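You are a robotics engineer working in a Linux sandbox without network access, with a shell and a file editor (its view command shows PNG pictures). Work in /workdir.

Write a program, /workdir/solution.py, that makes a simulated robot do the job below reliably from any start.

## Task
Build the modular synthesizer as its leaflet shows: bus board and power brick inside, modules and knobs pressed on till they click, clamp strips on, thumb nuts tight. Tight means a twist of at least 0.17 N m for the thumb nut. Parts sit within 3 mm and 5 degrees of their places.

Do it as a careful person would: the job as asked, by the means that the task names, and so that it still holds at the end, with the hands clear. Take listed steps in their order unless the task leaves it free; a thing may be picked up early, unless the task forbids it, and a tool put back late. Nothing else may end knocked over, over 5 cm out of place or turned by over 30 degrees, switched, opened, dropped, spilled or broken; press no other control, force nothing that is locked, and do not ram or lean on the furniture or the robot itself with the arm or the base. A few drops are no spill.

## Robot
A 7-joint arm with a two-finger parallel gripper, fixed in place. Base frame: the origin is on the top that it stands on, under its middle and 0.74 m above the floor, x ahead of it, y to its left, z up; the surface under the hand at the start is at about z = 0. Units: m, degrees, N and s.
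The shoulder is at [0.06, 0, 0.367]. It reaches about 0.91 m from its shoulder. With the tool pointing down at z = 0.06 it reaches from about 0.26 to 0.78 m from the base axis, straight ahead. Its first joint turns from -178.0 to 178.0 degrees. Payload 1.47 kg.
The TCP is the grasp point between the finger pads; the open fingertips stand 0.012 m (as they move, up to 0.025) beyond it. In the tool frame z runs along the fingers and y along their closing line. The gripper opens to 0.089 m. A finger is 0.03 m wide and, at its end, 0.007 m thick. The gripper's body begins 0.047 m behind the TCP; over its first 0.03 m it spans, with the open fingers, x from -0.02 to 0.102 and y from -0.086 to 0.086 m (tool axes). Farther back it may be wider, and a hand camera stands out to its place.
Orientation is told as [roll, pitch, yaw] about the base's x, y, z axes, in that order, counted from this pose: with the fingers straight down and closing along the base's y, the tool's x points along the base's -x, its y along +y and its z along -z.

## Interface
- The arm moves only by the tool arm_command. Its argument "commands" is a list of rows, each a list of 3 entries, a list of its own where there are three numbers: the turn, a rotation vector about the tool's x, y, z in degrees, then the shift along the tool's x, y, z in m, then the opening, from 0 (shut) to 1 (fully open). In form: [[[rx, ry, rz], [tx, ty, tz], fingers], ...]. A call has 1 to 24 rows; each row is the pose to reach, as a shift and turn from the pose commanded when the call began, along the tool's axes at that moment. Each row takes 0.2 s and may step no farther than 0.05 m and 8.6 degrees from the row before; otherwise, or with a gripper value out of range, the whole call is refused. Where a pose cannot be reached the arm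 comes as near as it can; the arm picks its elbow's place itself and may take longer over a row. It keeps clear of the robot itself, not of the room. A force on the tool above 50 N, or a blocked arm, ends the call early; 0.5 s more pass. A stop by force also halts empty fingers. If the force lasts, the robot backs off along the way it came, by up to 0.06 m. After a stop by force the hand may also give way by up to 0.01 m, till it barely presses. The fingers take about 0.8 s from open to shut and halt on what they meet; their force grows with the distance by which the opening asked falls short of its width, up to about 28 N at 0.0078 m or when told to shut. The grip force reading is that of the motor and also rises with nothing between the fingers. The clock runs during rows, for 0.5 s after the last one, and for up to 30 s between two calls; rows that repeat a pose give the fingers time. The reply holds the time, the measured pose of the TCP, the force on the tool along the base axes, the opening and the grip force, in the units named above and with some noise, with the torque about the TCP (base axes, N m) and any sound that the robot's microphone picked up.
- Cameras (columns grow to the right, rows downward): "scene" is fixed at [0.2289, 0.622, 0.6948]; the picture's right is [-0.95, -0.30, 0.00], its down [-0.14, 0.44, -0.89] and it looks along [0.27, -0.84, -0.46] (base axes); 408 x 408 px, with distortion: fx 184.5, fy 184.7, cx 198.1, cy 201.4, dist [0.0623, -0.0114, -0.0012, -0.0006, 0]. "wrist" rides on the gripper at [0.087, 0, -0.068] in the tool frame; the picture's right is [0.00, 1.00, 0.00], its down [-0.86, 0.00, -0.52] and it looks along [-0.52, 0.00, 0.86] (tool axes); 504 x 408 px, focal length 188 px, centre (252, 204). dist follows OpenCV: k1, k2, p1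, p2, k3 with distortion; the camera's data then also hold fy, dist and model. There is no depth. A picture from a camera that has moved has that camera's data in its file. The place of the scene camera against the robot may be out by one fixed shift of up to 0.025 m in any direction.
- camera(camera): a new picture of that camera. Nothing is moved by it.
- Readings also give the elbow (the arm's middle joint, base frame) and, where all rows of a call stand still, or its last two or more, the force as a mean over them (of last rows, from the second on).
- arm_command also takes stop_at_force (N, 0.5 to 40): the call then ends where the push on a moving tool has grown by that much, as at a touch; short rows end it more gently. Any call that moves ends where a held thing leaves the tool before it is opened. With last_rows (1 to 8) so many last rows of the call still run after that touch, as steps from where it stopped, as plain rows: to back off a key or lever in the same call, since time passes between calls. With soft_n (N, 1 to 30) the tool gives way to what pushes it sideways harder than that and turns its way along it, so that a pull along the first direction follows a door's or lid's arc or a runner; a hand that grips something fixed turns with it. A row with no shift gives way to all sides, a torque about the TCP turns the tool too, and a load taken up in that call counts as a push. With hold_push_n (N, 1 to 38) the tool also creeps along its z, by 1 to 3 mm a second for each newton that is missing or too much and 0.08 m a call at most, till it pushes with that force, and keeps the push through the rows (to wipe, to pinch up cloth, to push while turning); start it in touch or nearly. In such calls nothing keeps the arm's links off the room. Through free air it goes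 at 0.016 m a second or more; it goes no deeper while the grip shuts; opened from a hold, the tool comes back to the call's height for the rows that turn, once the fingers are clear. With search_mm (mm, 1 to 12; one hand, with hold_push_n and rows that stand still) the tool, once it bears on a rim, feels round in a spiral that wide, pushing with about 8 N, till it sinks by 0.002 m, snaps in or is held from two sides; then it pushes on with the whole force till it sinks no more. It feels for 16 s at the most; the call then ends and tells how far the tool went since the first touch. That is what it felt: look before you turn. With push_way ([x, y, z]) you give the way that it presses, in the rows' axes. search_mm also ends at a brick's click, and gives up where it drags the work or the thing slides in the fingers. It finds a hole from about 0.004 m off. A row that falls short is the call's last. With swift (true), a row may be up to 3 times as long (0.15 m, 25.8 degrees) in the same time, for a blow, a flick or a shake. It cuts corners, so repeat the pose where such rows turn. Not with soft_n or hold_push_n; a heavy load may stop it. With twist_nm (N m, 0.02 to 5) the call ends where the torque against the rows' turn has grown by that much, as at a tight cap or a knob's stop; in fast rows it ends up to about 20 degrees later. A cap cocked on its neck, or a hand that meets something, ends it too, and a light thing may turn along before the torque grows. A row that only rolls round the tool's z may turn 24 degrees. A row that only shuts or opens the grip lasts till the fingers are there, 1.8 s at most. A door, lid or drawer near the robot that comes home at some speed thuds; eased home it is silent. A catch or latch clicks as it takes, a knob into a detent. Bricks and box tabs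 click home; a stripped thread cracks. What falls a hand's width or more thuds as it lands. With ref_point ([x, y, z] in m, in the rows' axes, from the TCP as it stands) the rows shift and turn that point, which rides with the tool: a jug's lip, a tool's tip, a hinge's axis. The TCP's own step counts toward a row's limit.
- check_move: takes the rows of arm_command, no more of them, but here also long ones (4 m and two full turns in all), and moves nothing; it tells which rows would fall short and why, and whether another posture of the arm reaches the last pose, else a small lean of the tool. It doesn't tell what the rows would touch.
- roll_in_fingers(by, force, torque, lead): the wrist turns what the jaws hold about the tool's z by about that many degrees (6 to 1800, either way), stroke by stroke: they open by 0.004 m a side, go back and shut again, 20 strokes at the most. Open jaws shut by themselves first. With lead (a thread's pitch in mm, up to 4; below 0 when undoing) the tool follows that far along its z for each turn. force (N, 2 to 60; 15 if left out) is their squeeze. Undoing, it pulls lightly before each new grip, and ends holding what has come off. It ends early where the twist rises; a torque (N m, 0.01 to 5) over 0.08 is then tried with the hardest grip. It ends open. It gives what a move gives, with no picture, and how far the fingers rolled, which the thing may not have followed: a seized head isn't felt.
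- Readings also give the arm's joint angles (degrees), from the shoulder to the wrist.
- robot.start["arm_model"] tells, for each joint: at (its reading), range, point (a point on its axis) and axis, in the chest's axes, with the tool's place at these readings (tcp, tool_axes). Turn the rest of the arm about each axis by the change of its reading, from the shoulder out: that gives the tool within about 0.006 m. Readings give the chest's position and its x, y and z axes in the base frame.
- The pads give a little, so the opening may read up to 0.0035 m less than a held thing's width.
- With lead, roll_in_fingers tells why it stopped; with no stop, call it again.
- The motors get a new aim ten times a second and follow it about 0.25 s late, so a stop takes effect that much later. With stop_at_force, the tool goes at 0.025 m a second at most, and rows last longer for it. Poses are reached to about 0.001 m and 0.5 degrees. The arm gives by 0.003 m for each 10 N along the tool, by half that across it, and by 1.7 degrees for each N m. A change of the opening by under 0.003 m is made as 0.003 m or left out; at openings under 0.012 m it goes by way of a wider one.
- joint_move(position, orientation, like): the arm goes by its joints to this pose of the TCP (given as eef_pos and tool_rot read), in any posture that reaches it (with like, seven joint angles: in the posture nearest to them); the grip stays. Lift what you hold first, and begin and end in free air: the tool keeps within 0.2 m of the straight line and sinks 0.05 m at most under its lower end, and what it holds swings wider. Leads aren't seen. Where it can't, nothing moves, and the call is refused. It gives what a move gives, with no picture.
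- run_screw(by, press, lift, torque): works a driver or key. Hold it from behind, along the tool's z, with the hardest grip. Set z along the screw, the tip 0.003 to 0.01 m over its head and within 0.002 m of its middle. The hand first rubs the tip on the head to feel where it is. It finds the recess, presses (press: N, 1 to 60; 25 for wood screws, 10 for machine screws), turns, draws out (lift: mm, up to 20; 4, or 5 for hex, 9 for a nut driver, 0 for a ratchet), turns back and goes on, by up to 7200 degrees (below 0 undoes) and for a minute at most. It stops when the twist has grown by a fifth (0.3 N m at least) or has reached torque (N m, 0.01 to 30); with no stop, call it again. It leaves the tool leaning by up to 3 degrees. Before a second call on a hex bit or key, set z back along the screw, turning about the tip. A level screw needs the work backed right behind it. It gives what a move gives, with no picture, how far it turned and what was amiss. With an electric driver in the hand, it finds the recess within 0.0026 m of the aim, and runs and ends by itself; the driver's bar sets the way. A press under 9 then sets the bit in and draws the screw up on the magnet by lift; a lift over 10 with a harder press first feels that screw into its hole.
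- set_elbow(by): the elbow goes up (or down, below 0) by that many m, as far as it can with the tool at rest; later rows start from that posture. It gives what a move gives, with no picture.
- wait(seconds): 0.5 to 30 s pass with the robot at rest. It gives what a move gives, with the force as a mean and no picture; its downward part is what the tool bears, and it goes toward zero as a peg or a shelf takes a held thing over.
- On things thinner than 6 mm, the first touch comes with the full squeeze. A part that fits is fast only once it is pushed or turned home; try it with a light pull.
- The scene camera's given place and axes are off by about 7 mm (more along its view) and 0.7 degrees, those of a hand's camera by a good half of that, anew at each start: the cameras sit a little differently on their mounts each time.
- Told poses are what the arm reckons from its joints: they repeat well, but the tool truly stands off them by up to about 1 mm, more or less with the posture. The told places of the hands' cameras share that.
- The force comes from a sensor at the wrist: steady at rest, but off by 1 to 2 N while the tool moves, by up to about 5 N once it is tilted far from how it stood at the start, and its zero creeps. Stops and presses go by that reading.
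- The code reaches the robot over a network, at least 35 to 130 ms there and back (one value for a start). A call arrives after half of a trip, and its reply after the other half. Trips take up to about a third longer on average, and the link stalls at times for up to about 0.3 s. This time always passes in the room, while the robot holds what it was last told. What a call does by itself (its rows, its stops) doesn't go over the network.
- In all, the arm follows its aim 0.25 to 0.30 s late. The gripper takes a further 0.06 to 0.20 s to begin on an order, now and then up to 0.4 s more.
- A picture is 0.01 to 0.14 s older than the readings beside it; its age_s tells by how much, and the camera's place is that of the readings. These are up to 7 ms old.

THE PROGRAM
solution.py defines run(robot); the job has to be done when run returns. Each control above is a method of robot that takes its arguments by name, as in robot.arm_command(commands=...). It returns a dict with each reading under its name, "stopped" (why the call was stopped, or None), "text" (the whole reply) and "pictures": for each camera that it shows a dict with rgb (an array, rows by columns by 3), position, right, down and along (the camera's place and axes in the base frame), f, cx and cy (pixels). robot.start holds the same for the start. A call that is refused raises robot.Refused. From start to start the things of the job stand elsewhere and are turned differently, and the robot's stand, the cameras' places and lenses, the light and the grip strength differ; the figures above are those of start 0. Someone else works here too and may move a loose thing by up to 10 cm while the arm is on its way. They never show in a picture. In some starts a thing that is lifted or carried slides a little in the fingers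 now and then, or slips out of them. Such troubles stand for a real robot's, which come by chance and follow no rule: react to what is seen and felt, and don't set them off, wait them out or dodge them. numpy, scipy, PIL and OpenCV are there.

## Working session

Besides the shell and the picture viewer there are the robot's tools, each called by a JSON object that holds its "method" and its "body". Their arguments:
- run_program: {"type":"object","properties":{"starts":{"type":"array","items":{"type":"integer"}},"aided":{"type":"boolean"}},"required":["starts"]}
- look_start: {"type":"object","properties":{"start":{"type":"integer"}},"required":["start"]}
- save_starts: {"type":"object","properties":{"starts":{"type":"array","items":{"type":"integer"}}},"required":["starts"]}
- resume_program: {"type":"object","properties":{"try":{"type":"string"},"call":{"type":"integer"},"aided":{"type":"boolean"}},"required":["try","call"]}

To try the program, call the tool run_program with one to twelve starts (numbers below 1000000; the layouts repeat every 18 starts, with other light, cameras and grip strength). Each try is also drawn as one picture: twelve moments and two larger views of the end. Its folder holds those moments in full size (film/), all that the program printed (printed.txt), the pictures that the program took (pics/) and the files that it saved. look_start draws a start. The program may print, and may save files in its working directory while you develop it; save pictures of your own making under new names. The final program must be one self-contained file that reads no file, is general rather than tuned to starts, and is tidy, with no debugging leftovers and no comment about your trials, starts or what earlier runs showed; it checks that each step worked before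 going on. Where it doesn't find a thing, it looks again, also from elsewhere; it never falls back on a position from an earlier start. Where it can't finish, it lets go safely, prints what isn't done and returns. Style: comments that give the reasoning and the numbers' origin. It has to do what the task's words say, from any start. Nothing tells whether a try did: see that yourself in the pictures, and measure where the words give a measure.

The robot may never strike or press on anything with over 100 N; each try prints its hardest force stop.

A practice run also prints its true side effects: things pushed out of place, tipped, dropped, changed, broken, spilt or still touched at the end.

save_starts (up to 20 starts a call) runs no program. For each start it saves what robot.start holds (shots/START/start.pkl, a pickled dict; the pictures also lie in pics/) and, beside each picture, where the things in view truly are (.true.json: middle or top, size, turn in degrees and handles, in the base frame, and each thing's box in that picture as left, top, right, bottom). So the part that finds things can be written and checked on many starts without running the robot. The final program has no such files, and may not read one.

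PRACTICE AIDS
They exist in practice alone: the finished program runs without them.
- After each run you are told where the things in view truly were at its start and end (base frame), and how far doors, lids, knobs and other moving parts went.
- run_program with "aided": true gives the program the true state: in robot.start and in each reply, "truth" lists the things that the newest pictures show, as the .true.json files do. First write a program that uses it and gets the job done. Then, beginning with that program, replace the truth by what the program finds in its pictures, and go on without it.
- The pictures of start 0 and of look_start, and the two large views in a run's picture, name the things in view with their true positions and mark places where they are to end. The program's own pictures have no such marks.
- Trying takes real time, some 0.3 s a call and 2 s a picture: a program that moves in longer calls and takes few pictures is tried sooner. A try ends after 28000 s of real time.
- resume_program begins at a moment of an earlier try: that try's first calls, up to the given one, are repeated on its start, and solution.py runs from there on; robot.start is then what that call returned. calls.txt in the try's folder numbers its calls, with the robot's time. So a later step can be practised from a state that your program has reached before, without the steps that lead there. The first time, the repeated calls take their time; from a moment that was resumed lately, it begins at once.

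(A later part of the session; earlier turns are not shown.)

{"method": "run_program", "body": {"starts": [170,171,172,173,174,175,176,177,178,179,180,181]}}

```text
start 170: the program ran to its end; ended at 1309 s after 580 calls; force stops 0; side effects: none; picture: runs/047_start170/film.png
truly, at the start (base frame, m): synthesizer case middle [0.22, -0.4, 0.034], turned 90.0 degrees; bus board middle [0.472, -0.314, 0.012], turned 111.0 degrees; power brick middle [0.359, -0.62, 0.013], turned 90.0 degrees; clamp strip middle [0.389, -0.414, 0.022], turned 91.0 degrees; clamp strip middle [0.342, -0.415, 0.022], turned 91.0 degrees; red oscillator module middle [0.36, -0.696, 0.026], turned 90.0 degrees; blue filter module middle [0.218, -0.695, 0.026], turned 90.0 degrees; yellow envelope module middle [0.215, -0.608, 0.026], turned 102.0 degrees; white mixer module middle [0.36, -0.772, 0.026], turned 90.0 degrees; green delay module middle [0.218, -0.771, 0.026], turned 90.0 degrees; thumb nut middle [0.167, -0.191, 0.011], turned 84.0 degrees; thumb nut middle [0.172, -0.142, 0.011], turned 84.0 degrees; thumb nut middle [0.177, -0.092, 0.011], turned 84.0 degrees; thumb nut middle [0.182, -0.042, 0.011], turned 84.0 degrees; encoder knob middle [0.277, -0.202, 0.013], turned 84.0 degrees; encoder knob middle [0.282, -0.153, 0.013], turned 84.0 degrees
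truly, at the end (base frame, m): synthesizer case middle [0.219, -0.4, 0.034], turned 90.0 degrees; bus board middle [0.194, -0.399, 0.019], turned 90.0 degrees; power brick middle [0.246, -0.4, 0.017], turned 90.0 degrees; clamp strip middle [0.162, -0.401, 0.053], turned 90.0 degrees; clamp strip middle [0.276, -0.399, 0.053], turned 90.0 degrees; red oscillator module middle [0.22, -0.481, 0.05], turned 90.0 degrees; blue filter module middle [0.22, -0.441, 0.05], turned 90.0 degrees; yellow envelope module middle [0.219, -0.4, 0.05], turned 90.0 degrees; white mixer module middle [0.219, -0.318, 0.05], turned 90.0 degrees; green delay module middle [0.219, -0.359, 0.05], turned 90.0 degrees; thumb nut middle [0.162, -0.522, 0.064], turned -34.0 degrees; thumb nut middle [0.277, -0.278, 0.064], turned 27.0 degrees; thumb nut middle [0.278, -0.522, 0.064], turned 39.0 degrees; thumb nut middle [0.161, -0.278, 0.064], turned 22.0 degrees; encoder knob middle [0.186, -0.318, 0.06], turned 174.0 degrees; encoder knob middle [0.186, -0.359, 0.06], turned 112.0 degrees
The synthesizer is built.

start 171: the program ran to its end; ended at 1290 s after 571 calls; force stops 0; side effects: none; picture: runs/047_start171/film.png
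truly, at the start (base frame, m): synthesizer case middle [0.474, -0.155, 0.034], turned 137.0 degrees; bus board middle [0.631, 0.02, 0.025], turned 141.0 degrees; power brick middle [0.7, -0.222, 0.013], turned -140.0 degrees; clamp strip middle [0.597, -0.023, 0.022], turned 141.0 degrees; clamp strip middle [0.568, -0.06, 0.022], turned 141.0 degrees; red oscillator module middle [0.776, -0.28, 0.026], turned 135.0 degrees; blue filter module middle [0.676, -0.38, 0.026], turned 135.0 degrees; yellow envelope module middle [0.622, -0.327, 0.026], turned 135.0 degrees; white mixer module middle [0.83, -0.334, 0.026], turned 135.0 degrees; green delay module middle [0.73, -0.434, 0.026], turned 135.0 degrees; thumb nut middle [0.309, -0.033, 0.011], turned 135.0 degrees; thumb nut middle [0.274, 0.002, 0.011], turned 135.0 degrees; thumb nut middle [0.238, 0.037, 0.011], turned 135.0 degrees; thumb nut middle [0.203, 0.073, 0.011], turned 135.0 degrees; encoder knob middle [0.387, 0.045, 0.013], turned 135.0 degrees; encoder knob middle [0.351, 0.08, 0.013], turned 135.0 degrees
truly, at the end (base frame, m): synthesizer case middle [0.474, -0.155, 0.034], turned 136.0 degrees; bus board middle [0.456, -0.174, 0.019], turned 137.0 degrees; power brick middle [0.491, -0.137, 0.017], turned -43.0 degrees; clamp strip middle [0.514, -0.114, 0.053], turned 137.0 degrees; clamp strip middle [0.434, -0.198, 0.053], turned 136.0 degrees; red oscillator module middle [0.533, -0.211, 0.05], turned 136.0 degrees; blue filter module middle [0.503, -0.183, 0.05], turned 136.0 degrees; yellow envelope module middle [0.474, -0.155, 0.05], turned 136.0 degrees; white mixer module middle [0.414, -0.099, 0.05], turned 136.0 degrees; green delay module middle [0.444, -0.127, 0.05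], turned 136.0 degrees; thumb nut middle [0.602, -0.197, 0.064], turned 117.0 degrees; thumb nut middle [0.345, -0.113, 0.064], turned 75.0 degrees; thumb nut middle [0.522, -0.281, 0.064], turned 74.0 degrees; thumb nut middle [0.425, -0.029, 0.064], turned 94.0 degrees; encoder knob middle [0.392, -0.123, 0.06], turned -121.0 degrees; encoder knob middle [0.421, -0.151, 0.06], turned 150.0 degrees
The synthesizer is built.

start 172: the program ran to its end; ended at 1282 s after 557 calls; force stops 0; side effects: none; picture: runs/047_start172/film.png
truly, at the start (base frame, m): synthesizer case middle [0.226, -0.339, 0.034], turned 92.0 degrees; bus board middle [0.476, -0.331, 0.025], turned 85.0 degrees; power brick middle [0.356, -0.587, 0.013], turned 98.0 degrees; clamp strip middle [0.405, -0.339, 0.022], turned 90.0 degrees; clamp strip middle [0.358, -0.339, 0.022], turned 90.0 degrees; red oscillator module middle [0.351, -0.647, 0.026], turned 90.0 degrees; blue filter module middle [0.209, -0.647, 0.026], turned 90.0 degrees; yellow envelope module middle [0.209, -0.571, 0.026], turned 90.0 degrees; white mixer module middle [0.351, -0.723, 0.026], turned 90.0 degrees; green delay module middle [0.209, -0.723, 0.026], turned 90.0 degrees; thumb nut middle [0.195, -0.142, 0.011], turned 90.0 degrees; thumb nut middle [0.195, -0.092, 0.011], turned 90.0 degrees; thumb nut middle [0.195, -0.042, 0.011], turned 90.0 degrees; thumb nut middle [0.195, 0.008, 0.011], turned 90.0 degrees; encoder knob middle [0.305, -0.142, 0.013], turned 90.0 degrees; encoder knob middle [0.305, -0.092, 0.013], turned 90.0 degrees
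truly, at the end (base frame, m): synthesizer case middle [0.225, -0.338, 0.034], turned 92.0 degrees; bus board middle [0.199, -0.339, 0.019], turned 92.0 degrees; power brick middle [0.251, -0.337, 0.017], turned -88.0 degrees; clamp strip middle [0.167, -0.34, 0.053], turned 92.0 degrees; clamp strip middle [0.282, -0.336, 0.053], turned 92.0 degrees; red oscillator module middle [0.228, -0.419, 0.05], turned 92.0 degrees; blue filter module middle [0.226, -0.379, 0.05], turned 92.0 degrees; yellow envelope module middle [0.225, -0.338, 0.05], turned 92.0 degrees; white mixer module middle [0.221, -0.256, 0.05], turned 92.0 degrees; green delay module middle [0.223, -0.297, 0.05], turned 92.0 degrees; thumb nut middle [0.278, -0.214, 0.064], turned -57.0 degrees; thumb nut middle [0.287, -0.458, 0.064], turned 58.0 degrees; thumb nut middle [0.162, -0.218, 0.064], turned -2.0 degrees; thumb nut middle [0.171, -0.462, 0.064], turned 48.0 degrees; encoder knob middle [0.188, -0.257, 0.06], turned 165.0 degrees; encoder knob middle [0.192, -0.339, 0.06], turned 105.0 degrees
The synthesizer is built.

start 173: the program ran to its end; ended at 1369 s after 586 calls; force stops 0; side effects: none; picture: runs/047_start173/film.png
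truly, at the start (base frame, m): synthesizer case middle [0.467, -0.15, 0.034], turned 136.0 degrees; bus board middle [0.611, -0.005, 0.025], turned 135.0 degrees; power brick middle [0.741, -0.209, 0.013], turned -138.0 degrees; clamp strip middle [0.572, -0.044, 0.022], turned 135.0 degrees; clamp strip middle [0.539, -0.077, 0.022], turned 135.0 degrees; red oscillator module middle [0.776, -0.28, 0.026], turned 135.0 degrees; blue filter module middle [0.676, -0.38, 0.026], turned 135.0 degrees; yellow envelope module middle [0.622, -0.327, 0.026], turned 135.0 degrees; white mixer module middle [0.83, -0.334, 0.026], turned 135.0 degrees; green delay module middle [0.73, -0.434, 0.026], turned 135.0 degrees; thumb nut middle [0.309, -0.033, 0.011], turned 135.0 degrees; thumb nut middle [0.274, 0.002, 0.011], turned 135.0 degrees; thumb nut middle [0.238, 0.037, 0.011], turned 135.0 degrees; thumb nut middle [0.203, 0.073, 0.011], turned 135.0 degrees; encoder knob middle [0.387, 0.045, 0.013], turned 135.0 degrees; encoder knob middle [0.351, 0.08, 0.013], turned 135.0 degrees
truly, at the end (base frame, m): synthesizer case middle [0.464, -0.151, 0.034], turned 135.0 degrees; bus board middle [0.446, -0.17, 0.019], turned 135.0 degrees; power brick middle [0.483, -0.133, 0.017], turned -45.0 degrees; clamp strip middle [0.424, -0.192, 0.053], turned 135.0 degrees; clamp strip middle [0.506, -0.111, 0.053], turned 135.0 degrees; red oscillator module middle [0.522, -0.209, 0.05], turned 135.0 degrees; blue filter module middle [0.493, -0.18, 0.05], turned 135.0 degrees; yellow envelope module middle [0.464, -0.151, 0.05], turned 135.0 degrees; white mixer module middle [0.407, -0.094, 0.05], turned 135.0 degrees; green delay module middle [0.436, -0.122, 0.05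], turned 135.0 degrees; thumb nut middle [0.592, -0.197, 0.064], turned 119.0 degrees; thumb nut middle [0.337, -0.106, 0.064], turned 75.0 degrees; thumb nut middle [0.42, -0.024, 0.064], turned 76.0 degrees; thumb nut middle [0.509, -0.279, 0.064], turned 73.0 degrees; encoder knob middle [0.384, -0.117, 0.06], turned -120.0 degrees; encoder knob middle [0.412, -0.146, 0.06], turned 165.0 degrees
The synthesizer is built.

start 174: the program ran to its end; ended at 1339 s after 576 calls; force stops 0; side effects: none; picture: runs/047_start174/film.png
truly, at the start (base frame, m): synthesizer case middle [0.22, -0.35, 0.034], turned 90.0 degrees; bus board middle [0.509, -0.474, 0.01], turned 83.0 degrees; power brick middle [0.323, -0.547, 0.013], turned 0.0 degrees; clamp strip middle [0.406, -0.352, 0.022], turned 94.0 degrees; clamp strip middle [0.359, -0.355, 0.022], turned 94.0 degrees; red oscillator module middle [0.351, -0.647, 0.026], turned 90.0 degrees; blue filter module middle [0.209, -0.647, 0.026], turned 90.0 degrees; yellow envelope module middle [0.087, -0.597, 0.022], turned 174.0 degrees; white mixer module middle [0.351, -0.723, 0.026], turned 90.0 degrees; green delay module middle [0.209, -0.723, 0.026], turned 90.0 degrees; thumb nut middle [0.195, -0.142, 0.011], turned 90.0 degrees; thumb nut middle [0.195, -0.092, 0.011], turned 90.0 degrees; thumb nut middle [0.195, -0.042, 0.011], turned 90.0 degrees; encoder knob middle [0.305, -0.142, 0.013], turned 90.0 degrees; encoder knob middle [0.305, -0.092, 0.013], turned 90.0 degrees; encoder knob middle [0.25, -0.092, 0.013], turned 90.0 degrees
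truly, at the end (base frame, m): synthesizer case middle [0.219, -0.35, 0.034], turned 90.0 degrees; power brick middle [0.245, -0.35, 0.017], turned 90.0 degrees; clamp strip middle [0.277, -0.35, 0.053], turned 90.0 degrees; clamp strip middle [0.162, -0.351, 0.053], turned 90.0 degrees; red oscillator module middle [0.219, -0.432, 0.05], turned 90.0 degrees; blue filter module middle [0.219, -0.391, 0.05], turned 90.0 degrees; yellow envelope module middle [0.219, -0.35, 0.05], turned 90.0 degrees; white mixer module middle [0.219, -0.268, 0.05], turned 90.0 degrees; green delay module middle [0.219, -0.309, 0.05], turned 90.0 degrees; thumb nut middle [0.277, -0.472, 0.064], turned -62.0 degrees; thumb nut middle [0.277, -0.228, 0.064], turned 18.0 degrees; thumb nut middle [0.161, -0.472, 0.064], turned -58.0 degrees; thumb nut middle [0.161, -0.228, 0.064], turned 39.0 degrees; encoder knob middle [0.186, -0.268, 0.06], turned 165.0 degrees; encoder knob middle [0.186, -0.309, 0.06], turned 105.0 degrees; encoder knob middle [0.252, -0.35, 0.06], turned 120.0 degrees
The synthesizer is built.

start 175: the program ran to its end; ended at 3908 s after 961 calls; force stops 0; side effects: none; picture: runs/047_start175/film.png
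truly, at the start (base frame, m): synthesizer case middle [0.474, -0.163, 0.034], turned 135.0 degrees; bus board middle [0.678, 0.009, 0.015], turned -47.0 degrees; power brick middle [0.737, -0.225, 0.013], turned 62.0 degrees; clamp strip middle [0.6, -0.05, 0.022], turned 133.0 degrees; clamp strip middle [0.566, -0.082, 0.022], turned 133.0 degrees; red oscillator module middle [0.776, -0.28, 0.026], turned 135.0 degrees; blue filter module middle [0.676, -0.38, 0.026], turned 135.0 degrees; yellow envelope module middle [0.622, -0.327, 0.026], turned 135.0 degrees; white mixer module middle [0.83, -0.334, 0.026], turned 135.0 degrees; green delay module middle [0.73, -0.434, 0.026], turned 135.0 degrees; thumb nut middle [0.296, -0.039, 0.011], turned 128.0 degrees; thumb nut middle [0.265, 0.0, 0.011], turned 128.0 degrees; thumb nut middle [0.235, 0.04, 0.011], turned 128.0 degrees; thumb nut middle [0.204, 0.079, 0.011], turned 128.0 degrees; encoder knob middle [0.383, 0.028, 0.013], turned 128.0 degrees; encoder knob middle [0.352, 0.068, 0.013], turned 128.0 degrees
truly, at the end (base frame, m): synthesizer case middle [0.474, -0.163, 0.034], turned 135.0 degrees; bus board middle [0.456, -0.181, 0.019], turned 135.0 degrees; power brick middle [0.493, -0.144, 0.017], turned 135.0 degrees; clamp strip middle [0.6, -0.05, 0.022], turned 133.0 degrees; clamp strip middle [0.566, -0.082, 0.022], turned 133.0 degrees; red oscillator module middle [0.532, -0.22, 0.05], turned 135.0 degrees; blue filter module middle [0.503, -0.192, 0.05], turned 135.0 degrees; yellow envelope module middle [0.474, -0.163, 0.05], turned 135.0 degrees; white mixer module middle [0.514, -0.492, 0.02], turned 141.0 degrees; green delay module middle [0.445, -0.134, 0.05], turned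 135.0 degrees; thumb nut middle [0.296, -0.039, 0.011], turned 128.0 degrees; thumb nut middle [0.265, 0.0, 0.011], turned 128.0 degrees; thumb nut middle [0.235, 0.04, 0.011], turned 128.0 degrees; thumb nut middle [0.204, 0.079, 0.011], turned 128.0 degrees; encoder knob middle [0.383, 0.028, 0.013], turned 128.0 degrees; encoder knob middle [0.352, 0.068, 0.013], turned 128.0 degrees
TIME CAP

start 176: the program ran to its end; ended at 1356 s after 579 calls; force stops 0; side effects: none; picture: runs/047_start176/film.png
truly, at the start (base frame, m): synthesizer case middle [0.22, -0.35, 0.034], turned 90.0 degrees; bus board middle [0.488, -0.42, 0.019], turned -95.0 degrees; power brick middle [0.392, -0.581, 0.013], turned 133.0 degrees; clamp strip middle [0.401, -0.373, 0.022], turned 92.0 degrees; clamp strip middle [0.354, -0.375, 0.022], turned 92.0 degrees; red oscillator module middle [0.351, -0.647, 0.026], turned 90.0 degrees; blue filter module middle [0.209, -0.647, 0.026], turned 90.0 degrees; yellow envelope module middle [0.209, -0.571, 0.026], turned 90.0 degrees; white mixer module middle [0.351, -0.723, 0.026], turned 90.0 degrees; green delay module middle [0.209, -0.723, 0.026], turned 90.0 degrees; thumb nut middle [0.195, -0.142, 0.011], turned 90.0 degrees; thumb nut middle [0.195, -0.092, 0.011], turned 90.0 degrees; thumb nut middle [0.195, -0.042, 0.011], turned 90.0 degrees; thumb nut middle [0.195, 0.008, 0.011], turned 90.0 degrees; encoder knob middle [0.305, -0.142, 0.013], turned 90.0 degrees; encoder knob middle [0.305, -0.092, 0.013], turned 90.0 degrees
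truly, at the end (base frame, m): synthesizer case middle [0.217, -0.347, 0.034], turned 90.0 degrees; bus board middle [0.191, -0.348, 0.019], turned 90.0 degrees; power brick middle [0.243, -0.348, 0.017], turned -90.0 degrees; clamp strip middle [0.159, -0.347, 0.053], turned 90.0 degrees; clamp strip middle [0.275, -0.347, 0.054], turned 90.0 degrees; red oscillator module middle [0.217, -0.429, 0.05], turned 90.0 degrees; blue filter module middle [0.217, -0.388, 0.05], turned 90.0 degrees; yellow envelope module middle [0.217, -0.347, 0.05], turned 90.0 degrees; white mixer module middle [0.217, -0.266, 0.05], turned 90.0 degrees; green delay module middle [0.217, -0.307, 0.05], turned 90.0 degrees; thumb nut middle [0.275, -0.469, 0.065], turned -50.0 degrees; thumb nut middle [0.159, -0.225, 0.064], turned 12.0 degrees; thumb nut middle [0.159, -0.469, 0.064], turned -1.0 degrees; thumb nut middle [0.275, -0.225, 0.064], turned 50.0 degrees; encoder knob middle [0.184, -0.266, 0.06], turned 165.0 degrees; encoder knob middle [0.184, -0.306, 0.06], turned 105.0 degrees
The synthesizer is built.

start 177: the program ran to its end; ended at 1292 s after 560 calls; force stops 0; side effects: none; picture: runs/047_start177/film.png
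truly, at the start (base frame, m): synthesizer case middle [0.474, -0.163, 0.034], turned 135.0 degrees; bus board middle [0.741, -0.106, 0.016], turned -41.0 degrees; power brick middle [0.699, -0.23, 0.013], turned -171.0 degrees; clamp strip middle [0.613, -0.053, 0.022], turned 139.0 degrees; clamp strip middle [0.582, -0.088, 0.022], turned 139.0 degrees; red oscillator module middle [0.776, -0.28, 0.026], turned 135.0 degrees; blue filter module middle [0.676, -0.38, 0.026], turned 135.0 degrees; yellow envelope module middle [0.605, -0.332, 0.026], turned 132.0 degrees; white mixer module middle [0.83, -0.334, 0.026], turned 135.0 degrees; green delay module middle [0.73, -0.434, 0.026], turned 135.0 degrees; thumb nut middle [0.299, -0.044, 0.011], turned 133.0 degrees; thumb nut middle [0.265, -0.007, 0.011], turned 133.0 degrees; thumb nut middle [0.231, 0.03, 0.011], turned 133.0 degrees; thumb nut middle [0.197, 0.067, 0.011], turned 133.0 degrees; encoder knob middle [0.38, 0.031, 0.013], turned 133.0 degrees; encoder knob middle [0.346, 0.068, 0.013], turned 133.0 degrees
truly, at the end (base frame, m): synthesizer case middle [0.471, -0.165, 0.034], turned 134.0 degrees; bus board middle [0.452, -0.183, 0.019], turned -46.0 degrees; power brick middle [0.49, -0.147, 0.017], turned -47.0 degrees; clamp strip middle [0.43, -0.205, 0.053], turned 134.0 degrees; clamp strip middle [0.513, -0.125, 0.053], turned 134.0 degrees; red oscillator module middle [0.527, -0.224, 0.05], turned 134.0 degrees; blue filter module middle [0.499, -0.194, 0.05], turned 133.0 degrees; yellow envelope module middle [0.471, -0.165, 0.05], turned 134.0 degrees; white mixer module middle [0.414, -0.106, 0.05], turned 134.0 degrees; green delay module middle [0.442, -0.135, 0.05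], turned 134.0 degrees; thumb nut middle [0.597, -0.213, 0.064], turned 115.0 degrees; thumb nut middle [0.344, -0.117, 0.064], turned 42.0 degrees; thumb nut middle [0.513, -0.293, 0.064], turned 74.0 degrees; thumb nut middle [0.428, -0.037, 0.064], turned 82.0 degrees; encoder knob middle [0.39, -0.129, 0.06], turned -137.0 degrees; encoder knob middle [0.447, -0.188, 0.06], turned 163.0 degrees
The synthesizer is built.

start 178: the program ran to its end; ended at 1332 s after 561 calls; force stops 0; side effects: none; picture: runs/047_start178/film.png
truly, at the start (base frame, m): synthesizer case middle [0.474, -0.163, 0.034], turned 135.0 degrees; bus board middle [0.632, 0.019, 0.025], turned 131.0 degrees; power brick middle [0.722, -0.227, 0.013], turned 135.0 degrees; clamp strip middle [0.591, -0.017, 0.022], turned 131.0 degrees; clamp strip middle [0.555, -0.048, 0.022], turned 131.0 degrees; red oscillator module middle [0.776, -0.28, 0.026], turned 135.0 degrees; blue filter module middle [0.676, -0.38, 0.026], turned 135.0 degrees; yellow envelope module middle [0.622, -0.327, 0.026], turned 135.0 degrees; white mixer module middle [0.83, -0.334, 0.026], turned 135.0 degrees; green delay module middle [0.73, -0.434, 0.026], turned 135.0 degrees; thumb nut middle [0.309, -0.033, 0.011], turned 135.0 degrees; thumb nut middle [0.274, 0.002, 0.011], turned 135.0 degrees; thumb nut middle [0.238, 0.038, 0.011], turned 135.0 degrees; thumb nut middle [0.203, 0.073, 0.011], turned 135.0 degrees; encoder knob middle [0.387, 0.045, 0.013], turned 135.0 degrees; encoder knob middle [0.351, 0.08, 0.013], turned 135.0 degrees
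truly, at the end (base frame, m): synthesizer case middle [0.471, -0.163, 0.034], turned 134.0 degrees; bus board middle [0.453, -0.181, 0.019], turned 134.0 degrees; power brick middle [0.49, -0.145, 0.017], turned 134.0 degrees; clamp strip middle [0.514, -0.123, 0.053], turned 134.0 degrees; clamp strip middle [0.43, -0.204, 0.053], turned 135.0 degrees; red oscillator module middle [0.528, -0.222, 0.05], turned 134.0 degrees; blue filter module middle [0.5, -0.193, 0.05], turned 134.0 degrees; yellow envelope module middle [0.471, -0.163, 0.05], turned 134.0 degrees; white mixer module middle [0.414, -0.105, 0.05], turned 134.0 degrees; green delay module middle [0.443, -0.134, 0.05], turned 134.0 degrees; thumb nut middle [0.428, -0.035, 0.064], turned 119.0 degrees; thumb nut middle [0.345, -0.116, 0.064], turned 57.0 degrees; thumb nut middle [0.598, -0.21, 0.064], turned 106.0 degrees; thumb nut middle [0.515, -0.291, 0.064], turned 93.0 degrees; encoder knob middle [0.391, -0.128, 0.06], turned -135.0 degrees; encoder knob middle [0.419, -0.157, 0.06], turned 165.0 degrees
The synthesizer is built.

start 179: the program ran to its end; ended at 1376 s after 584 calls; force stops 0; side effects: none; picture: runs/047_start179/film.png
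truly, at the start (base frame, m): synthesizer case middle [0.474, -0.163, 0.034], turned 135.0 degrees; bus board middle [0.634, 0.018, 0.025], turned 135.0 degrees; power brick middle [0.748, -0.196, 0.013], turned 82.0 degrees; clamp strip middle [0.595, -0.021, 0.022], turned 135.0 degrees; clamp strip middle [0.562, -0.054, 0.022], turned 135.0 degrees; red oscillator module middle [0.776, -0.28, 0.026], turned 135.0 degrees; blue filter module middle [0.676, -0.38, 0.026], turned 135.0 degrees; yellow envelope module middle [0.622, -0.327, 0.026], turned 135.0 degrees; white mixer module middle [0.83, -0.334, 0.026], turned 135.0 degrees; green delay module middle [0.73, -0.434, 0.026], turned 135.0 degrees; thumb nut middle [0.309, -0.033, 0.011], turned 135.0 degrees; thumb nut middle [0.274, 0.002, 0.011], turned 135.0 degrees; thumb nut middle [0.238, 0.038, 0.011], turned 135.0 degrees; thumb nut middle [0.203, 0.073, 0.011], turned 135.0 degrees; encoder knob middle [0.387, 0.045, 0.013], turned 135.0 degrees; encoder knob middle [0.351, 0.08, 0.013], turned 135.0 degrees
truly, at the end (base frame, m): synthesizer case middle [0.472, -0.163, 0.034], turned 135.0 degrees; bus board middle [0.455, -0.182, 0.019], turned 135.0 degrees; power brick middle [0.491, -0.145, 0.017], turned 135.0 degrees; clamp strip middle [0.432, -0.205, 0.053], turned 136.0 degrees; clamp strip middle [0.514, -0.122, 0.053], turned 135.0 degrees; red oscillator module middle [0.53, -0.221, 0.05], turned 135.0 degrees; blue filter module middle [0.501, -0.192, 0.05], turned 135.0 degrees; yellow envelope module middle [0.472, -0.163, 0.05], turned 135.0 degrees; white mixer module middle [0.414, -0.106, 0.05], turned 135.0 degrees; green delay module middle [0.443, -0.135, 0.05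], turned 135.0 degrees; thumb nut middle [0.6, -0.208, 0.064], turned 117.0 degrees; thumb nut middle [0.345, -0.119, 0.064], turned 48.0 degrees; thumb nut middle [0.518, -0.29, 0.064], turned 76.0 degrees; thumb nut middle [0.426, -0.036, 0.064], turned 90.0 degrees; encoder knob middle [0.391, -0.129, 0.06], turned -119.0 degrees; encoder knob middle [0.449, -0.187, 0.06], turned 165.0 degrees
The synthesizer is built.

start 180: the program ran to its end; ended at 1399 s after 594 calls; force stops 1, the hardest at 50 N; side effects: none; picture: runs/047_start180/film.png
truly, at the start (base frame, m): synthesizer case middle [0.474, -0.163, 0.034], turned 135.0 degrees; bus board middle [0.68, 0.004, 0.016], turned -38.0 degrees; power brick middle [0.711, -0.249, 0.013], turned -166.0 degrees; clamp strip middle [0.608, -0.056, 0.022], turned 142.0 degrees; clamp strip middle [0.579, -0.093, 0.022], turned 142.0 degrees; red oscillator module middle [0.776, -0.28, 0.026], turned 135.0 degrees; blue filter module middle [0.676, -0.38, 0.026], turned 135.0 degrees; yellow envelope module middle [0.622, -0.327, 0.026], turned 135.0 degrees; white mixer module middle [0.83, -0.334, 0.026], turned 135.0 degrees; green delay module middle [0.73, -0.434, 0.026], turned 135.0 degrees; thumb nut middle [0.309, -0.033, 0.011], turned 135.0 degrees; thumb nut middle [0.274, 0.002, 0.011], turned 135.0 degrees; thumb nut middle [0.238, 0.037, 0.011], turned 135.0 degrees; thumb nut middle [0.203, 0.073, 0.011], turned 135.0 degrees; encoder knob middle [0.387, 0.045, 0.013], turned 135.0 degrees; encoder knob middle [0.351, 0.08, 0.013], turned 135.0 degrees
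truly, at the end (base frame, m): synthesizer case middle [0.473, -0.163, 0.034], turned 135.0 degrees; bus board middle [0.456, -0.182, 0.019], turned 135.0 degrees; power brick middle [0.492, -0.145, 0.017], turned -45.0 degrees; clamp strip middle [0.432, -0.206, 0.053], turned 135.0 degrees; clamp strip middle [0.515, -0.122, 0.053], turned 135.0 degrees; red oscillator module middle [0.531, -0.221, 0.05], turned 135.0 degrees; blue filter module middle [0.502, -0.192, 0.05], turned 135.0 degrees; yellow envelope module middle [0.473, -0.163, 0.05], turned 135.0 degrees; white mixer module middle [0.416, -0.105, 0.05], turned 135.0 degrees; green delay module middle [0.444, -0.134, 0.05], turned 135.0 degrees; thumb nut middle [0.601, -0.208, 0.064], turned 118.0 degrees; thumb nut middle [0.346, -0.118, 0.064], turned 74.0 degrees; thumb nut middle [0.428, -0.036, 0.064], turned 76.0 degrees; thumb nut middle [0.519, -0.29, 0.064], turned 94.0 degrees; encoder knob middle [0.392, -0.129, 0.06], turned -121.0 degrees; encoder knob middle [0.45, -0.186, 0.06], turned 150.0 degrees
The synthesizer is built.

start 181: the program ran to its end; ended at 1413 s after 615 calls; force stops 0; side effects: none; picture: runs/047_start181/film.png
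truly, at the start (base frame, m): synthesizer case middle [0.474, -0.163, 0.034], turned 135.0 degrees; bus board middle [0.724, -0.042, 0.02], turned 118.0 degrees; power brick middle [0.722, -0.227, 0.013], turned 135.0 degrees; clamp strip middle [0.621, -0.034, 0.022], turned 134.0 degrees; clamp strip middle [0.588, -0.066, 0.022], turned 134.0 degrees; red oscillator module middle [0.776, -0.28, 0.026], turned 135.0 degrees; blue filter module middle [0.676, -0.38, 0.026], turned 135.0 degrees; yellow envelope module middle [0.622, -0.327, 0.026], turned 135.0 degrees; white mixer module middle [0.83, -0.334, 0.026], turned 135.0 degrees; green delay module middle [0.73, -0.434, 0.026], turned 135.0 degrees; thumb nut middle [0.301, -0.031, 0.011], turned 135.0 degrees; thumb nut middle [0.266, 0.005, 0.011], turned 135.0 degrees; thumb nut middle [0.231, 0.041, 0.011], turned 135.0 degrees; thumb nut middle [0.196, 0.076, 0.011], turned 135.0 degrees; encoder knob middle [0.379, 0.046, 0.013], turned 135.0 degrees; encoder knob middle [0.344, 0.082, 0.013], turned 135.0 degrees
truly, at the end (base frame, m): synthesizer case middle [0.473, -0.164, 0.034], turned 135.0 degrees; bus board middle [0.455, -0.182, 0.019], turned 135.0 degrees; power brick middle [0.491, -0.145, 0.017], turned 135.0 degrees; clamp strip middle [0.432, -0.205, 0.053], turned 136.0 degrees; clamp strip middle [0.514, -0.123, 0.053], turned 136.0 degrees; red oscillator module middle [0.531, -0.221, 0.05], turned 135.0 degrees; blue filter module middle [0.502, -0.192, 0.05], turned 135.0 degrees; yellow envelope module middle [0.473, -0.164, 0.05], turned 135.0 degrees; white mixer module middle [0.414, -0.107, 0.05], turned 135.0 degrees; green delay module middle [0.443, -0.135,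 0.05], turned 135.0 degrees; thumb nut middle [0.6, -0.208, 0.064], turned 117.0 degrees; thumb nut middle [0.345, -0.119, 0.064], turned 74.0 degrees; thumb nut middle [0.519, -0.291, 0.064], turned 73.0 degrees; thumb nut middle [0.426, -0.037, 0.064], turned 78.0 degrees; encoder knob middle [0.391, -0.13, 0.06], turned -135.0 degrees; encoder knob middle [0.42, -0.159, 0.06], turned 165.0 degrees
The synthesizer is built.
```

```bash
cd /workdir && for r in runs/047_start*; do echo "== $r"; grep -h '!!' $r/log.txt | cut -c1-150 | head -30; done
```

```text
== runs/047_start170
1308.6 !! The synthesizer is built.
== runs/047_start171
1290.4 !! The synthesizer is built.
== runs/047_start172
1281.6 !! The synthesizer is built.
== runs/047_start173
1368.8 !! The synthesizer is built.
== runs/047_start174
1338.8 !! The synthesizer is built.
== runs/047_start175
 405.9 !! Once more: the white module slipped out of the fingers.
 677.1 !! Once more: the white module is not where it was.
 737.6 !! Once more: the white module is not where it was.
1188.7 !! Once more: no white module is to be found.
1466.6 !! Once more: the fingers did not get hold of the white module.
1759.5 !! Once more: the fingers did not get hold of the white module.
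2049.3 !! Once more: the fingers did not get hold of the white module.
2463.9 !! Once more: the fingers did not get hold of the white module.
2780.8 !! Once more: the fingers did not get hold of the white module.
3263.8 !! Once more: no white module is to be found.
3529.7 !! Once more: the fingers did not get hold of the white module.
3879.0 !! Once more: the fingers did not get hold of the white module.
3908.2 !! TIME CAP
== runs/047_start176
1356.4 !! The synthesizer is built.
== runs/047_start177
 277.5 !! Once more: the white module is not where it was.
1291.7 !! The synthesizer is built.
== runs/047_start178
1331.6 !! The synthesizer is built.
== runs/047_start179
 159.8 !! Once more: the blue module is not where it was.
1375.6 !! The synthesizer is built.
== runs/047_start180
1399.4 !! The synthesizer is built.
== runs/047_start181
1185.1 !! Once more: the knob did not click.
1363.0 !! Once more: the knob is not where it was.
1412.9 !! The synthesizer is built.
```

View /workdir/runs/047_start175/film.png

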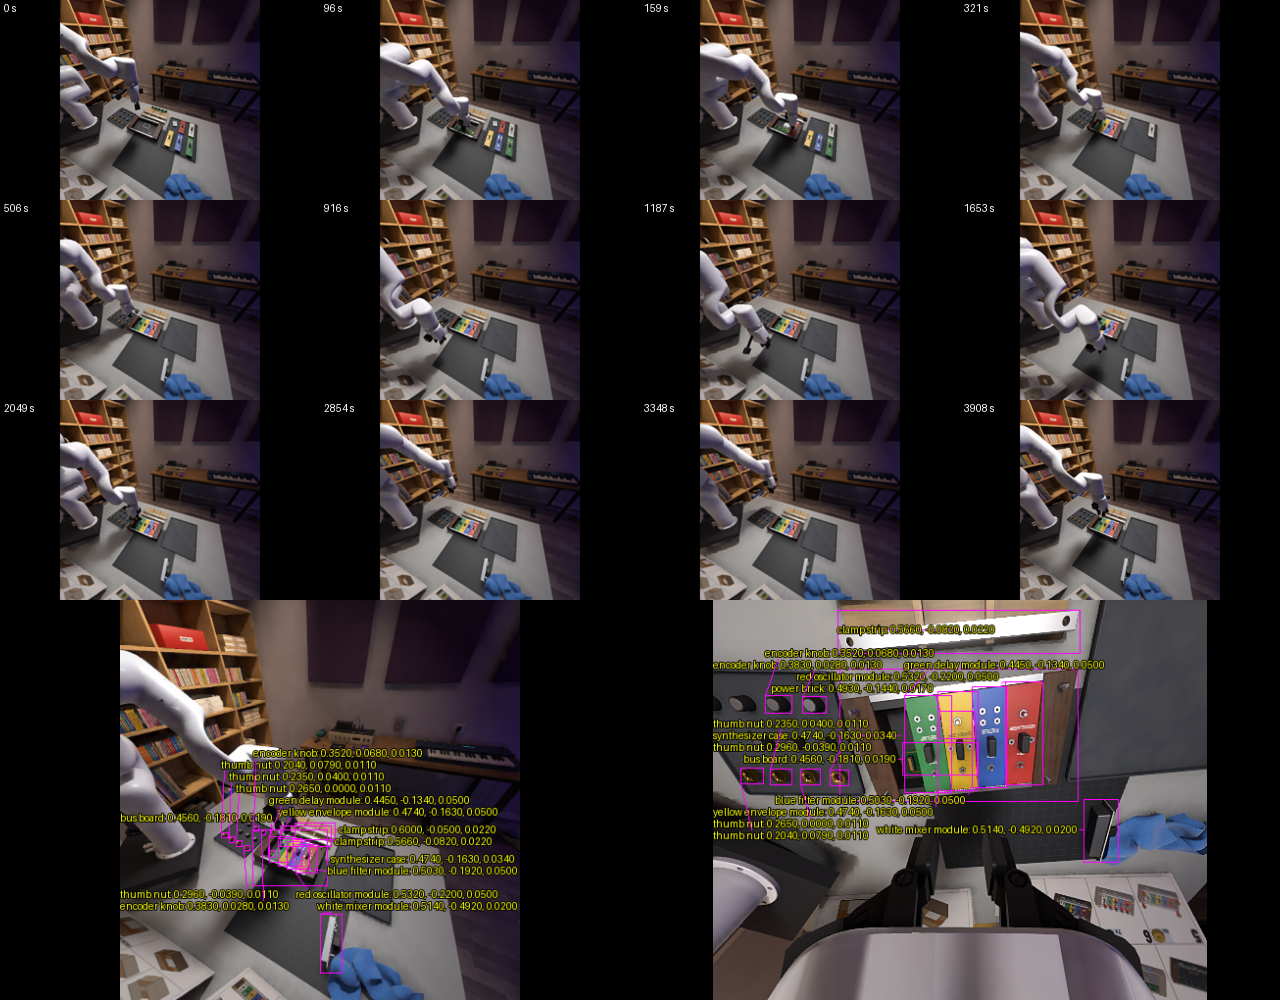

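```bash
cd /workdir && awk '$1>=365 && $1<=1200' runs/047_start175/log.txt | grep -v "arm_[0-9]* .*F .*\] $" | cut -c1-230 | head -150
```

```text
 365.2    #164 v40 locate
 365.2 confirm whi False  [0.8] [-220.7 200.1 -0.7 y-0.1] moved [0. 0.]
 365.2 note whi0.93[-221.9 200.8 1.9 y-0.3]
 383.8    #167 v41 locate
 383.8 confirm whi True 40 [0.82, 0.86] [-220.6 200.9 -0.8 y-0.4] moved [3.  0.1]
 383.8 take whi tool on part [0.0 0.0 51.9 y90.0] open 20 tool [486.9 -460.5 51.9 y-135.6]
 394.1    #170 v42 take
 394.1 confirm whi True 41 [0.71, 0.89] [-220.9 200.5 -0.8 y-0.2] moved [0.5 0.2]
 404.5    #173 arm_14 [-186.5 147.7 139.6 y89.8] F [0.3, -0.5, -0.1] w 0.0 [-30  38 -14  97  12  46  86] stopped in row 4: the held thing left the tool
 405.9 !! Once more: the white module slipped out of the fingers.
 409.9    #176 v43 locate
 409.9 confirm whi False  [0.12] [-214.0 189.7 -0.8 y-0.3] moved [0. 0.]
 409.9 note whi0.50[-209.7 276.8 1.2 y90.7 T10.4]
 428.6    #179 v44 locate
 428.6 confirm whi False 43 [0.5, 0.21] [-209.7 276.8 1.2 y90.7 T10.4] moved [0. 0.]
 428.6 note
 442.2    #181 v45 overview
 450.5    #183 v46 overview
 459.1    #185 v47 overview
 467.6    #187 v48 overview
 479.9    #189 v49 overview
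 485.8    #191 v50 overview
 492.1    #193 v51 overview
 499.0    #195 v52 overview
 499.0 survey cla0.87[-7.1 -123.2 18.5 y-2.3] cla0.86[-9.0 -170.3 18.8 y-2.3] thu0.86[263.0 35.1 1.7 y-134.8] thu0.85[313.3 28.5 1.8 y-134.8] thu0.84[212.6 41.2 1.5 y-134.8] thu0.79[363.2 21.7 1.6 y-134.8] kno0.86[205.8 -14.5 2.7 
 506.2    #197 v53 locate
 506.2 confirm whi/side/ False 48 [0.73, 0.19] [70.9 -1.5 61.0 y179.4 T54.5] moved [0. 0.]
 506.2 note whi0.55[81.4 0.4 29.4 y179.8 T2.4]
 526.0    #199 v54 overview
 531.7    #201 v55 overview
 543.5    #203 v56 overview
 550.1    #205 v57 overview
 555.6    #207 v58 overview
 561.4    #209 v59 overview
 568.3    #211 v60 overview
 573.7    #213 v61 overview
 582.6    #215 v62 overview
 587.9    #217 v63 overview
 599.6    #219 v64 overview
 606.2    #221 v65 overview
 611.7    #223 v66 overview
 617.1    #225 v67 overview
 627.4    #228 v68 overview
 633.0    #230 v69 overview
 638.7    #232 v70 overview
 638.7 survey cla0.87[-7.1 -123.2 18.5 y-2.3] cla0.86[-9.0 -170.3 18.8 y-2.3] thu0.86[263.0 35.1 1.7 y-134.8] thu0.85[313.3 28.5 1.8 y-134.8] thu0.84[212.6 41.2 1.5 y-134.8] thu0.79[363.2 21.7 1.6 y-134.8] kno0.86[205.8 -14.5 2.7 
 645.8    #234 v71 locate
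 645.8 confirm whi/side/ False 55 [0.8, 0.32] [90.3 -1.2 58.1 y179.9 T38.5] moved [0. 0.]
 645.8 note whi0.49[80.8 0.2 29.0 y179.8] whi0.46[100.8 -139.9 3.0 y87.2]
 667.5    #237 v72 locate
 667.5 confirm whi/side/ True 67 [0.81, 0.57] [-240.5 206.4 16.1 y4.8 T79.8] moved [8.6 6. ]
 667.5 take whi/side/ tool on part [20.0 -0.0 46.5 y180.0 T79.0] open 32 tool [529.6 -505.4 44.8 y-39.8 T0.8]
 677.1    #240 v73 take
 677.1 confirm whi/side/ False 72 [0.57, 0.35] [-240.5 206.4 16.1 y4.8 T79.8] moved [0. 0.]
 677.1 !! Once more: the white module is not where it was.
 688.2    #243 v74 locate
 688.2 confirm whi False 51 [0.55, 0.21] [-110.1 -145.6 -1.0 y-92.1 T16.9] moved [0. 0.]
 688.2 note whi0.50[-86.3 -133.0 48.7 y87.7 T3.1]
 708.4    #245 join0 [304.2 -61.1 162.4 y-94.8] F [0.4, -0.3, 0.2] w 32.0 [ 21 -22   0 170   0  32 -18] 
 710.9    #248 v75 locate
 710.9 confirm whi False 57 [0.51, 0.14] [300.0 -116.4 6.7 y-97.7 T4.7] moved [0. 0.]
 710.9 note
 727.5    #251 v76 locate
 727.5 confirm whi/side/ True 72 [0.59, 0.62] [-240.3 206.8 15.1 y5.3 T79.3] moved [1.  0.5]
 727.5 take whi/side/ tool on part [25.0 -0.0 42.0 y180.0 T90.0] open 32 tool [524.9 -502.0 48.3 y-39.7 T10.7]
 737.6    #254 v77 take
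 737.6 confirm whi/side/ False 76 [0.62, 0.54] [-240.3 206.8 15.1 y5.3 T79.3] moved [0. 0.]
 737.6 !! Once more: the white module is not where it was.
 747.5    #257 v78 locate
 747.5 confirm whi/side/ False 65 [0.64, 0.28] [-206.5 -154.9 21.6 y168.8 T50.5] moved [0. 0.]
 747.5 note
 769.7    #260 v79 locate
 769.7 confirm whi False 71 [0.46, 0.29] [100.8 -139.9 3.0 y87.2] moved [0. 0.]
 769.7 note
 792.1    #263 v80 locate
 792.1 confirm whi/side/ False 45 [0.61, 0.26] [-177.8 5.5 15.0 y59.6 T78.2] moved [0. 0.]
 792.1 note whi0.57[-99.6 -110.7 24.4 y87.4]
 812.2    #265 v81 locate
 812.2 confirm whi False 80 [0.57, 0.13] [-99.6 -110.7 24.4 y87.4] moved [0. 0.]
 812.2 note
 833.5    #267 v82 overview
 841.9    #269 v83 overview
 850.4    #271 v84 overview
 858.8    #273 v85 overview
 872.1    #275 v86 overview
 877.9    #277 v87 overview
 884.6    #279 v88 overview
 891.7    #281 v89 overview
 891.7 survey cla0.87[-7.1 -123.2 18.5 y-2.3] cla0.86[-9.0 -170.3 18.8 y-2.3] thu0.86[263.0 35.1 1.7 y-134.8] thu0.85[313.3 28.5 1.8 y-134.8] thu0.84[212.6 41.2 1.5 y-134.8] thu0.79[363.2 21.7 1.6 y-134.8] kno0.86[205.8 -14.5 2.7 
 897.6    #283 v90 overview
 903.6    #285 v91 overview
 915.7    #287 v92 overview
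 922.1    #289 join0 [217.3 -155.5 162.4 y-86.2] F [0.1, 0.1, 0.3] w 32.0 [ 24   2  -8 146   0  32 -33] 
 923.3    #291 v93 overview
 928.9    #293 v94 overview
 934.8    #295 v95 overview
 941.7    #297 v96 overview
 947.1    #299 v97 overview
 956.3    #301 v98 overview
 962.2    #303 v99 overview
 973.5    #305 v100 overview
 980.2    #307 v101 overview
 985.6    #309 v102 overview
 991.1    #311 v103 overview
1001.4    #314 v104 overview
1007.6    #316 join0 [-296.7 -12.0 166.6 y178.6 T14.8] F [0.3, -0.3, 0.8] w 32.0 [-30  52   0  71   0  42  16] 
1009.0    #318 v105 overview
1014.7    #320 v106 overview
1014.7 survey cla0.87[-7.1 -123.2 18.5 y-2.3] cla0.86[-9.0 -170.3 18.8 y-2.3] thu0.86[263.0 35.1 1.7 y-134.8] thu0.85[313.3 28.5 1.8 y-134.8] thu0.84[212.6 41.2 1.5 y-134.8] thu0.79[363.2 21.7 1.6 y-134.8] kno0.86[205.8 -14.5 2.7 
1021.9    #322 v107 locate
1021.9 confirm whi False 91 [0.76, 0.15] [82.3 -2.6 33.8 y180.0 T5.2] moved [0. 0.]
1021.9 note whi0.66[81.1 1.6 31.9 y179.6 T3.3] whi0.55[153.5 -10.2 49.7 y-7.3] whi0.51[57.8 -131.5 10.1 y-93.5 T2.9]
1039.5    #324 v108 locate
1039.5 confirm whi False 107 [0.55, 0.19] [153.5 -10.2 49.7 y-7.3] moved [0. 0.]
1039.5 note
1061.5    #327 v109 locate
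1061.5 confirm whi/side/ False 103 [0.75, 0.34] [-241.4 211.1 16.9 y136.1 T79.0] moved [0. 0.]
1061.5 note whi/side/0.73[-240.2 206.5 15.8 y6.4 T79.5]
1073.5    #329 v110 locate
1073.5 confirm whi/side/ False 85 [0.66, 0.14] [-30.4 -8.0 77.9 y178.5 T49.2] moved [0. 0.]
1073.5 note whi/side/0.65[6.4 -114.2 51.8 y87.5 T40.8]
1093.3    #331 v111 locate
1093.3 confirm whi/side/ False 110 [0.65, 0.08] [6.4 -114.2 51.8 y87.5 T40.8] moved [0. 0.]
1093.3 note whi0.51[-43.6 -109.8 52.5 y89.5] whi0.51[-63.6 -151.4 27.1 y87.6 T4.3]
1112.9    #333 v112 locate
1112.9 confirm whi False 111 [0.51, 0.2] [-43.6 -109.8 52.5 y89.5] moved [0. 0.]
1112.9 note whi0.58[82.0 -10.6 26.9 y179.8] whi0.56[20.2 -140.4 32.5 y-92.4]
1133.5    #336 v113 locate
1133.5 confirm whi False 82 [0.48, 0.29] [-352.1 59.7 7.2 y91.1 T8.7] moved [0. 0.]
1133.5 note
1145.3    #338 v114 locate
1145.3 confirm whi False 112 [0.56, 0.08] [20.2 -140.4 32.5 y-92.4] moved [0. 0.]
1145.3 note whi0.51[138.1 -75.1 57.9 y170.7 T3.7]
1164.9    #340 v115 locate
1164.9 confirm whi False 114 [0.51, 0.06] [138.1 -75.1 57.9 y170.7 T3.7] moved [0. 0.]
1164.9 note whi0.68[82.6 -3.0 36.2 y-179.4 T5.2]
1188.7    #343 v116 locate
1188.7 confirm whi False 86 [0.47, 0.21] [-3.1 267.5 5.7 y-90.2] moved [0. 0.]
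1188.7 note whi0.52[0.6 289.5 -1.6 y-90.1 T6.7]
1188.7 !! Once more: no white module is to be found.
```

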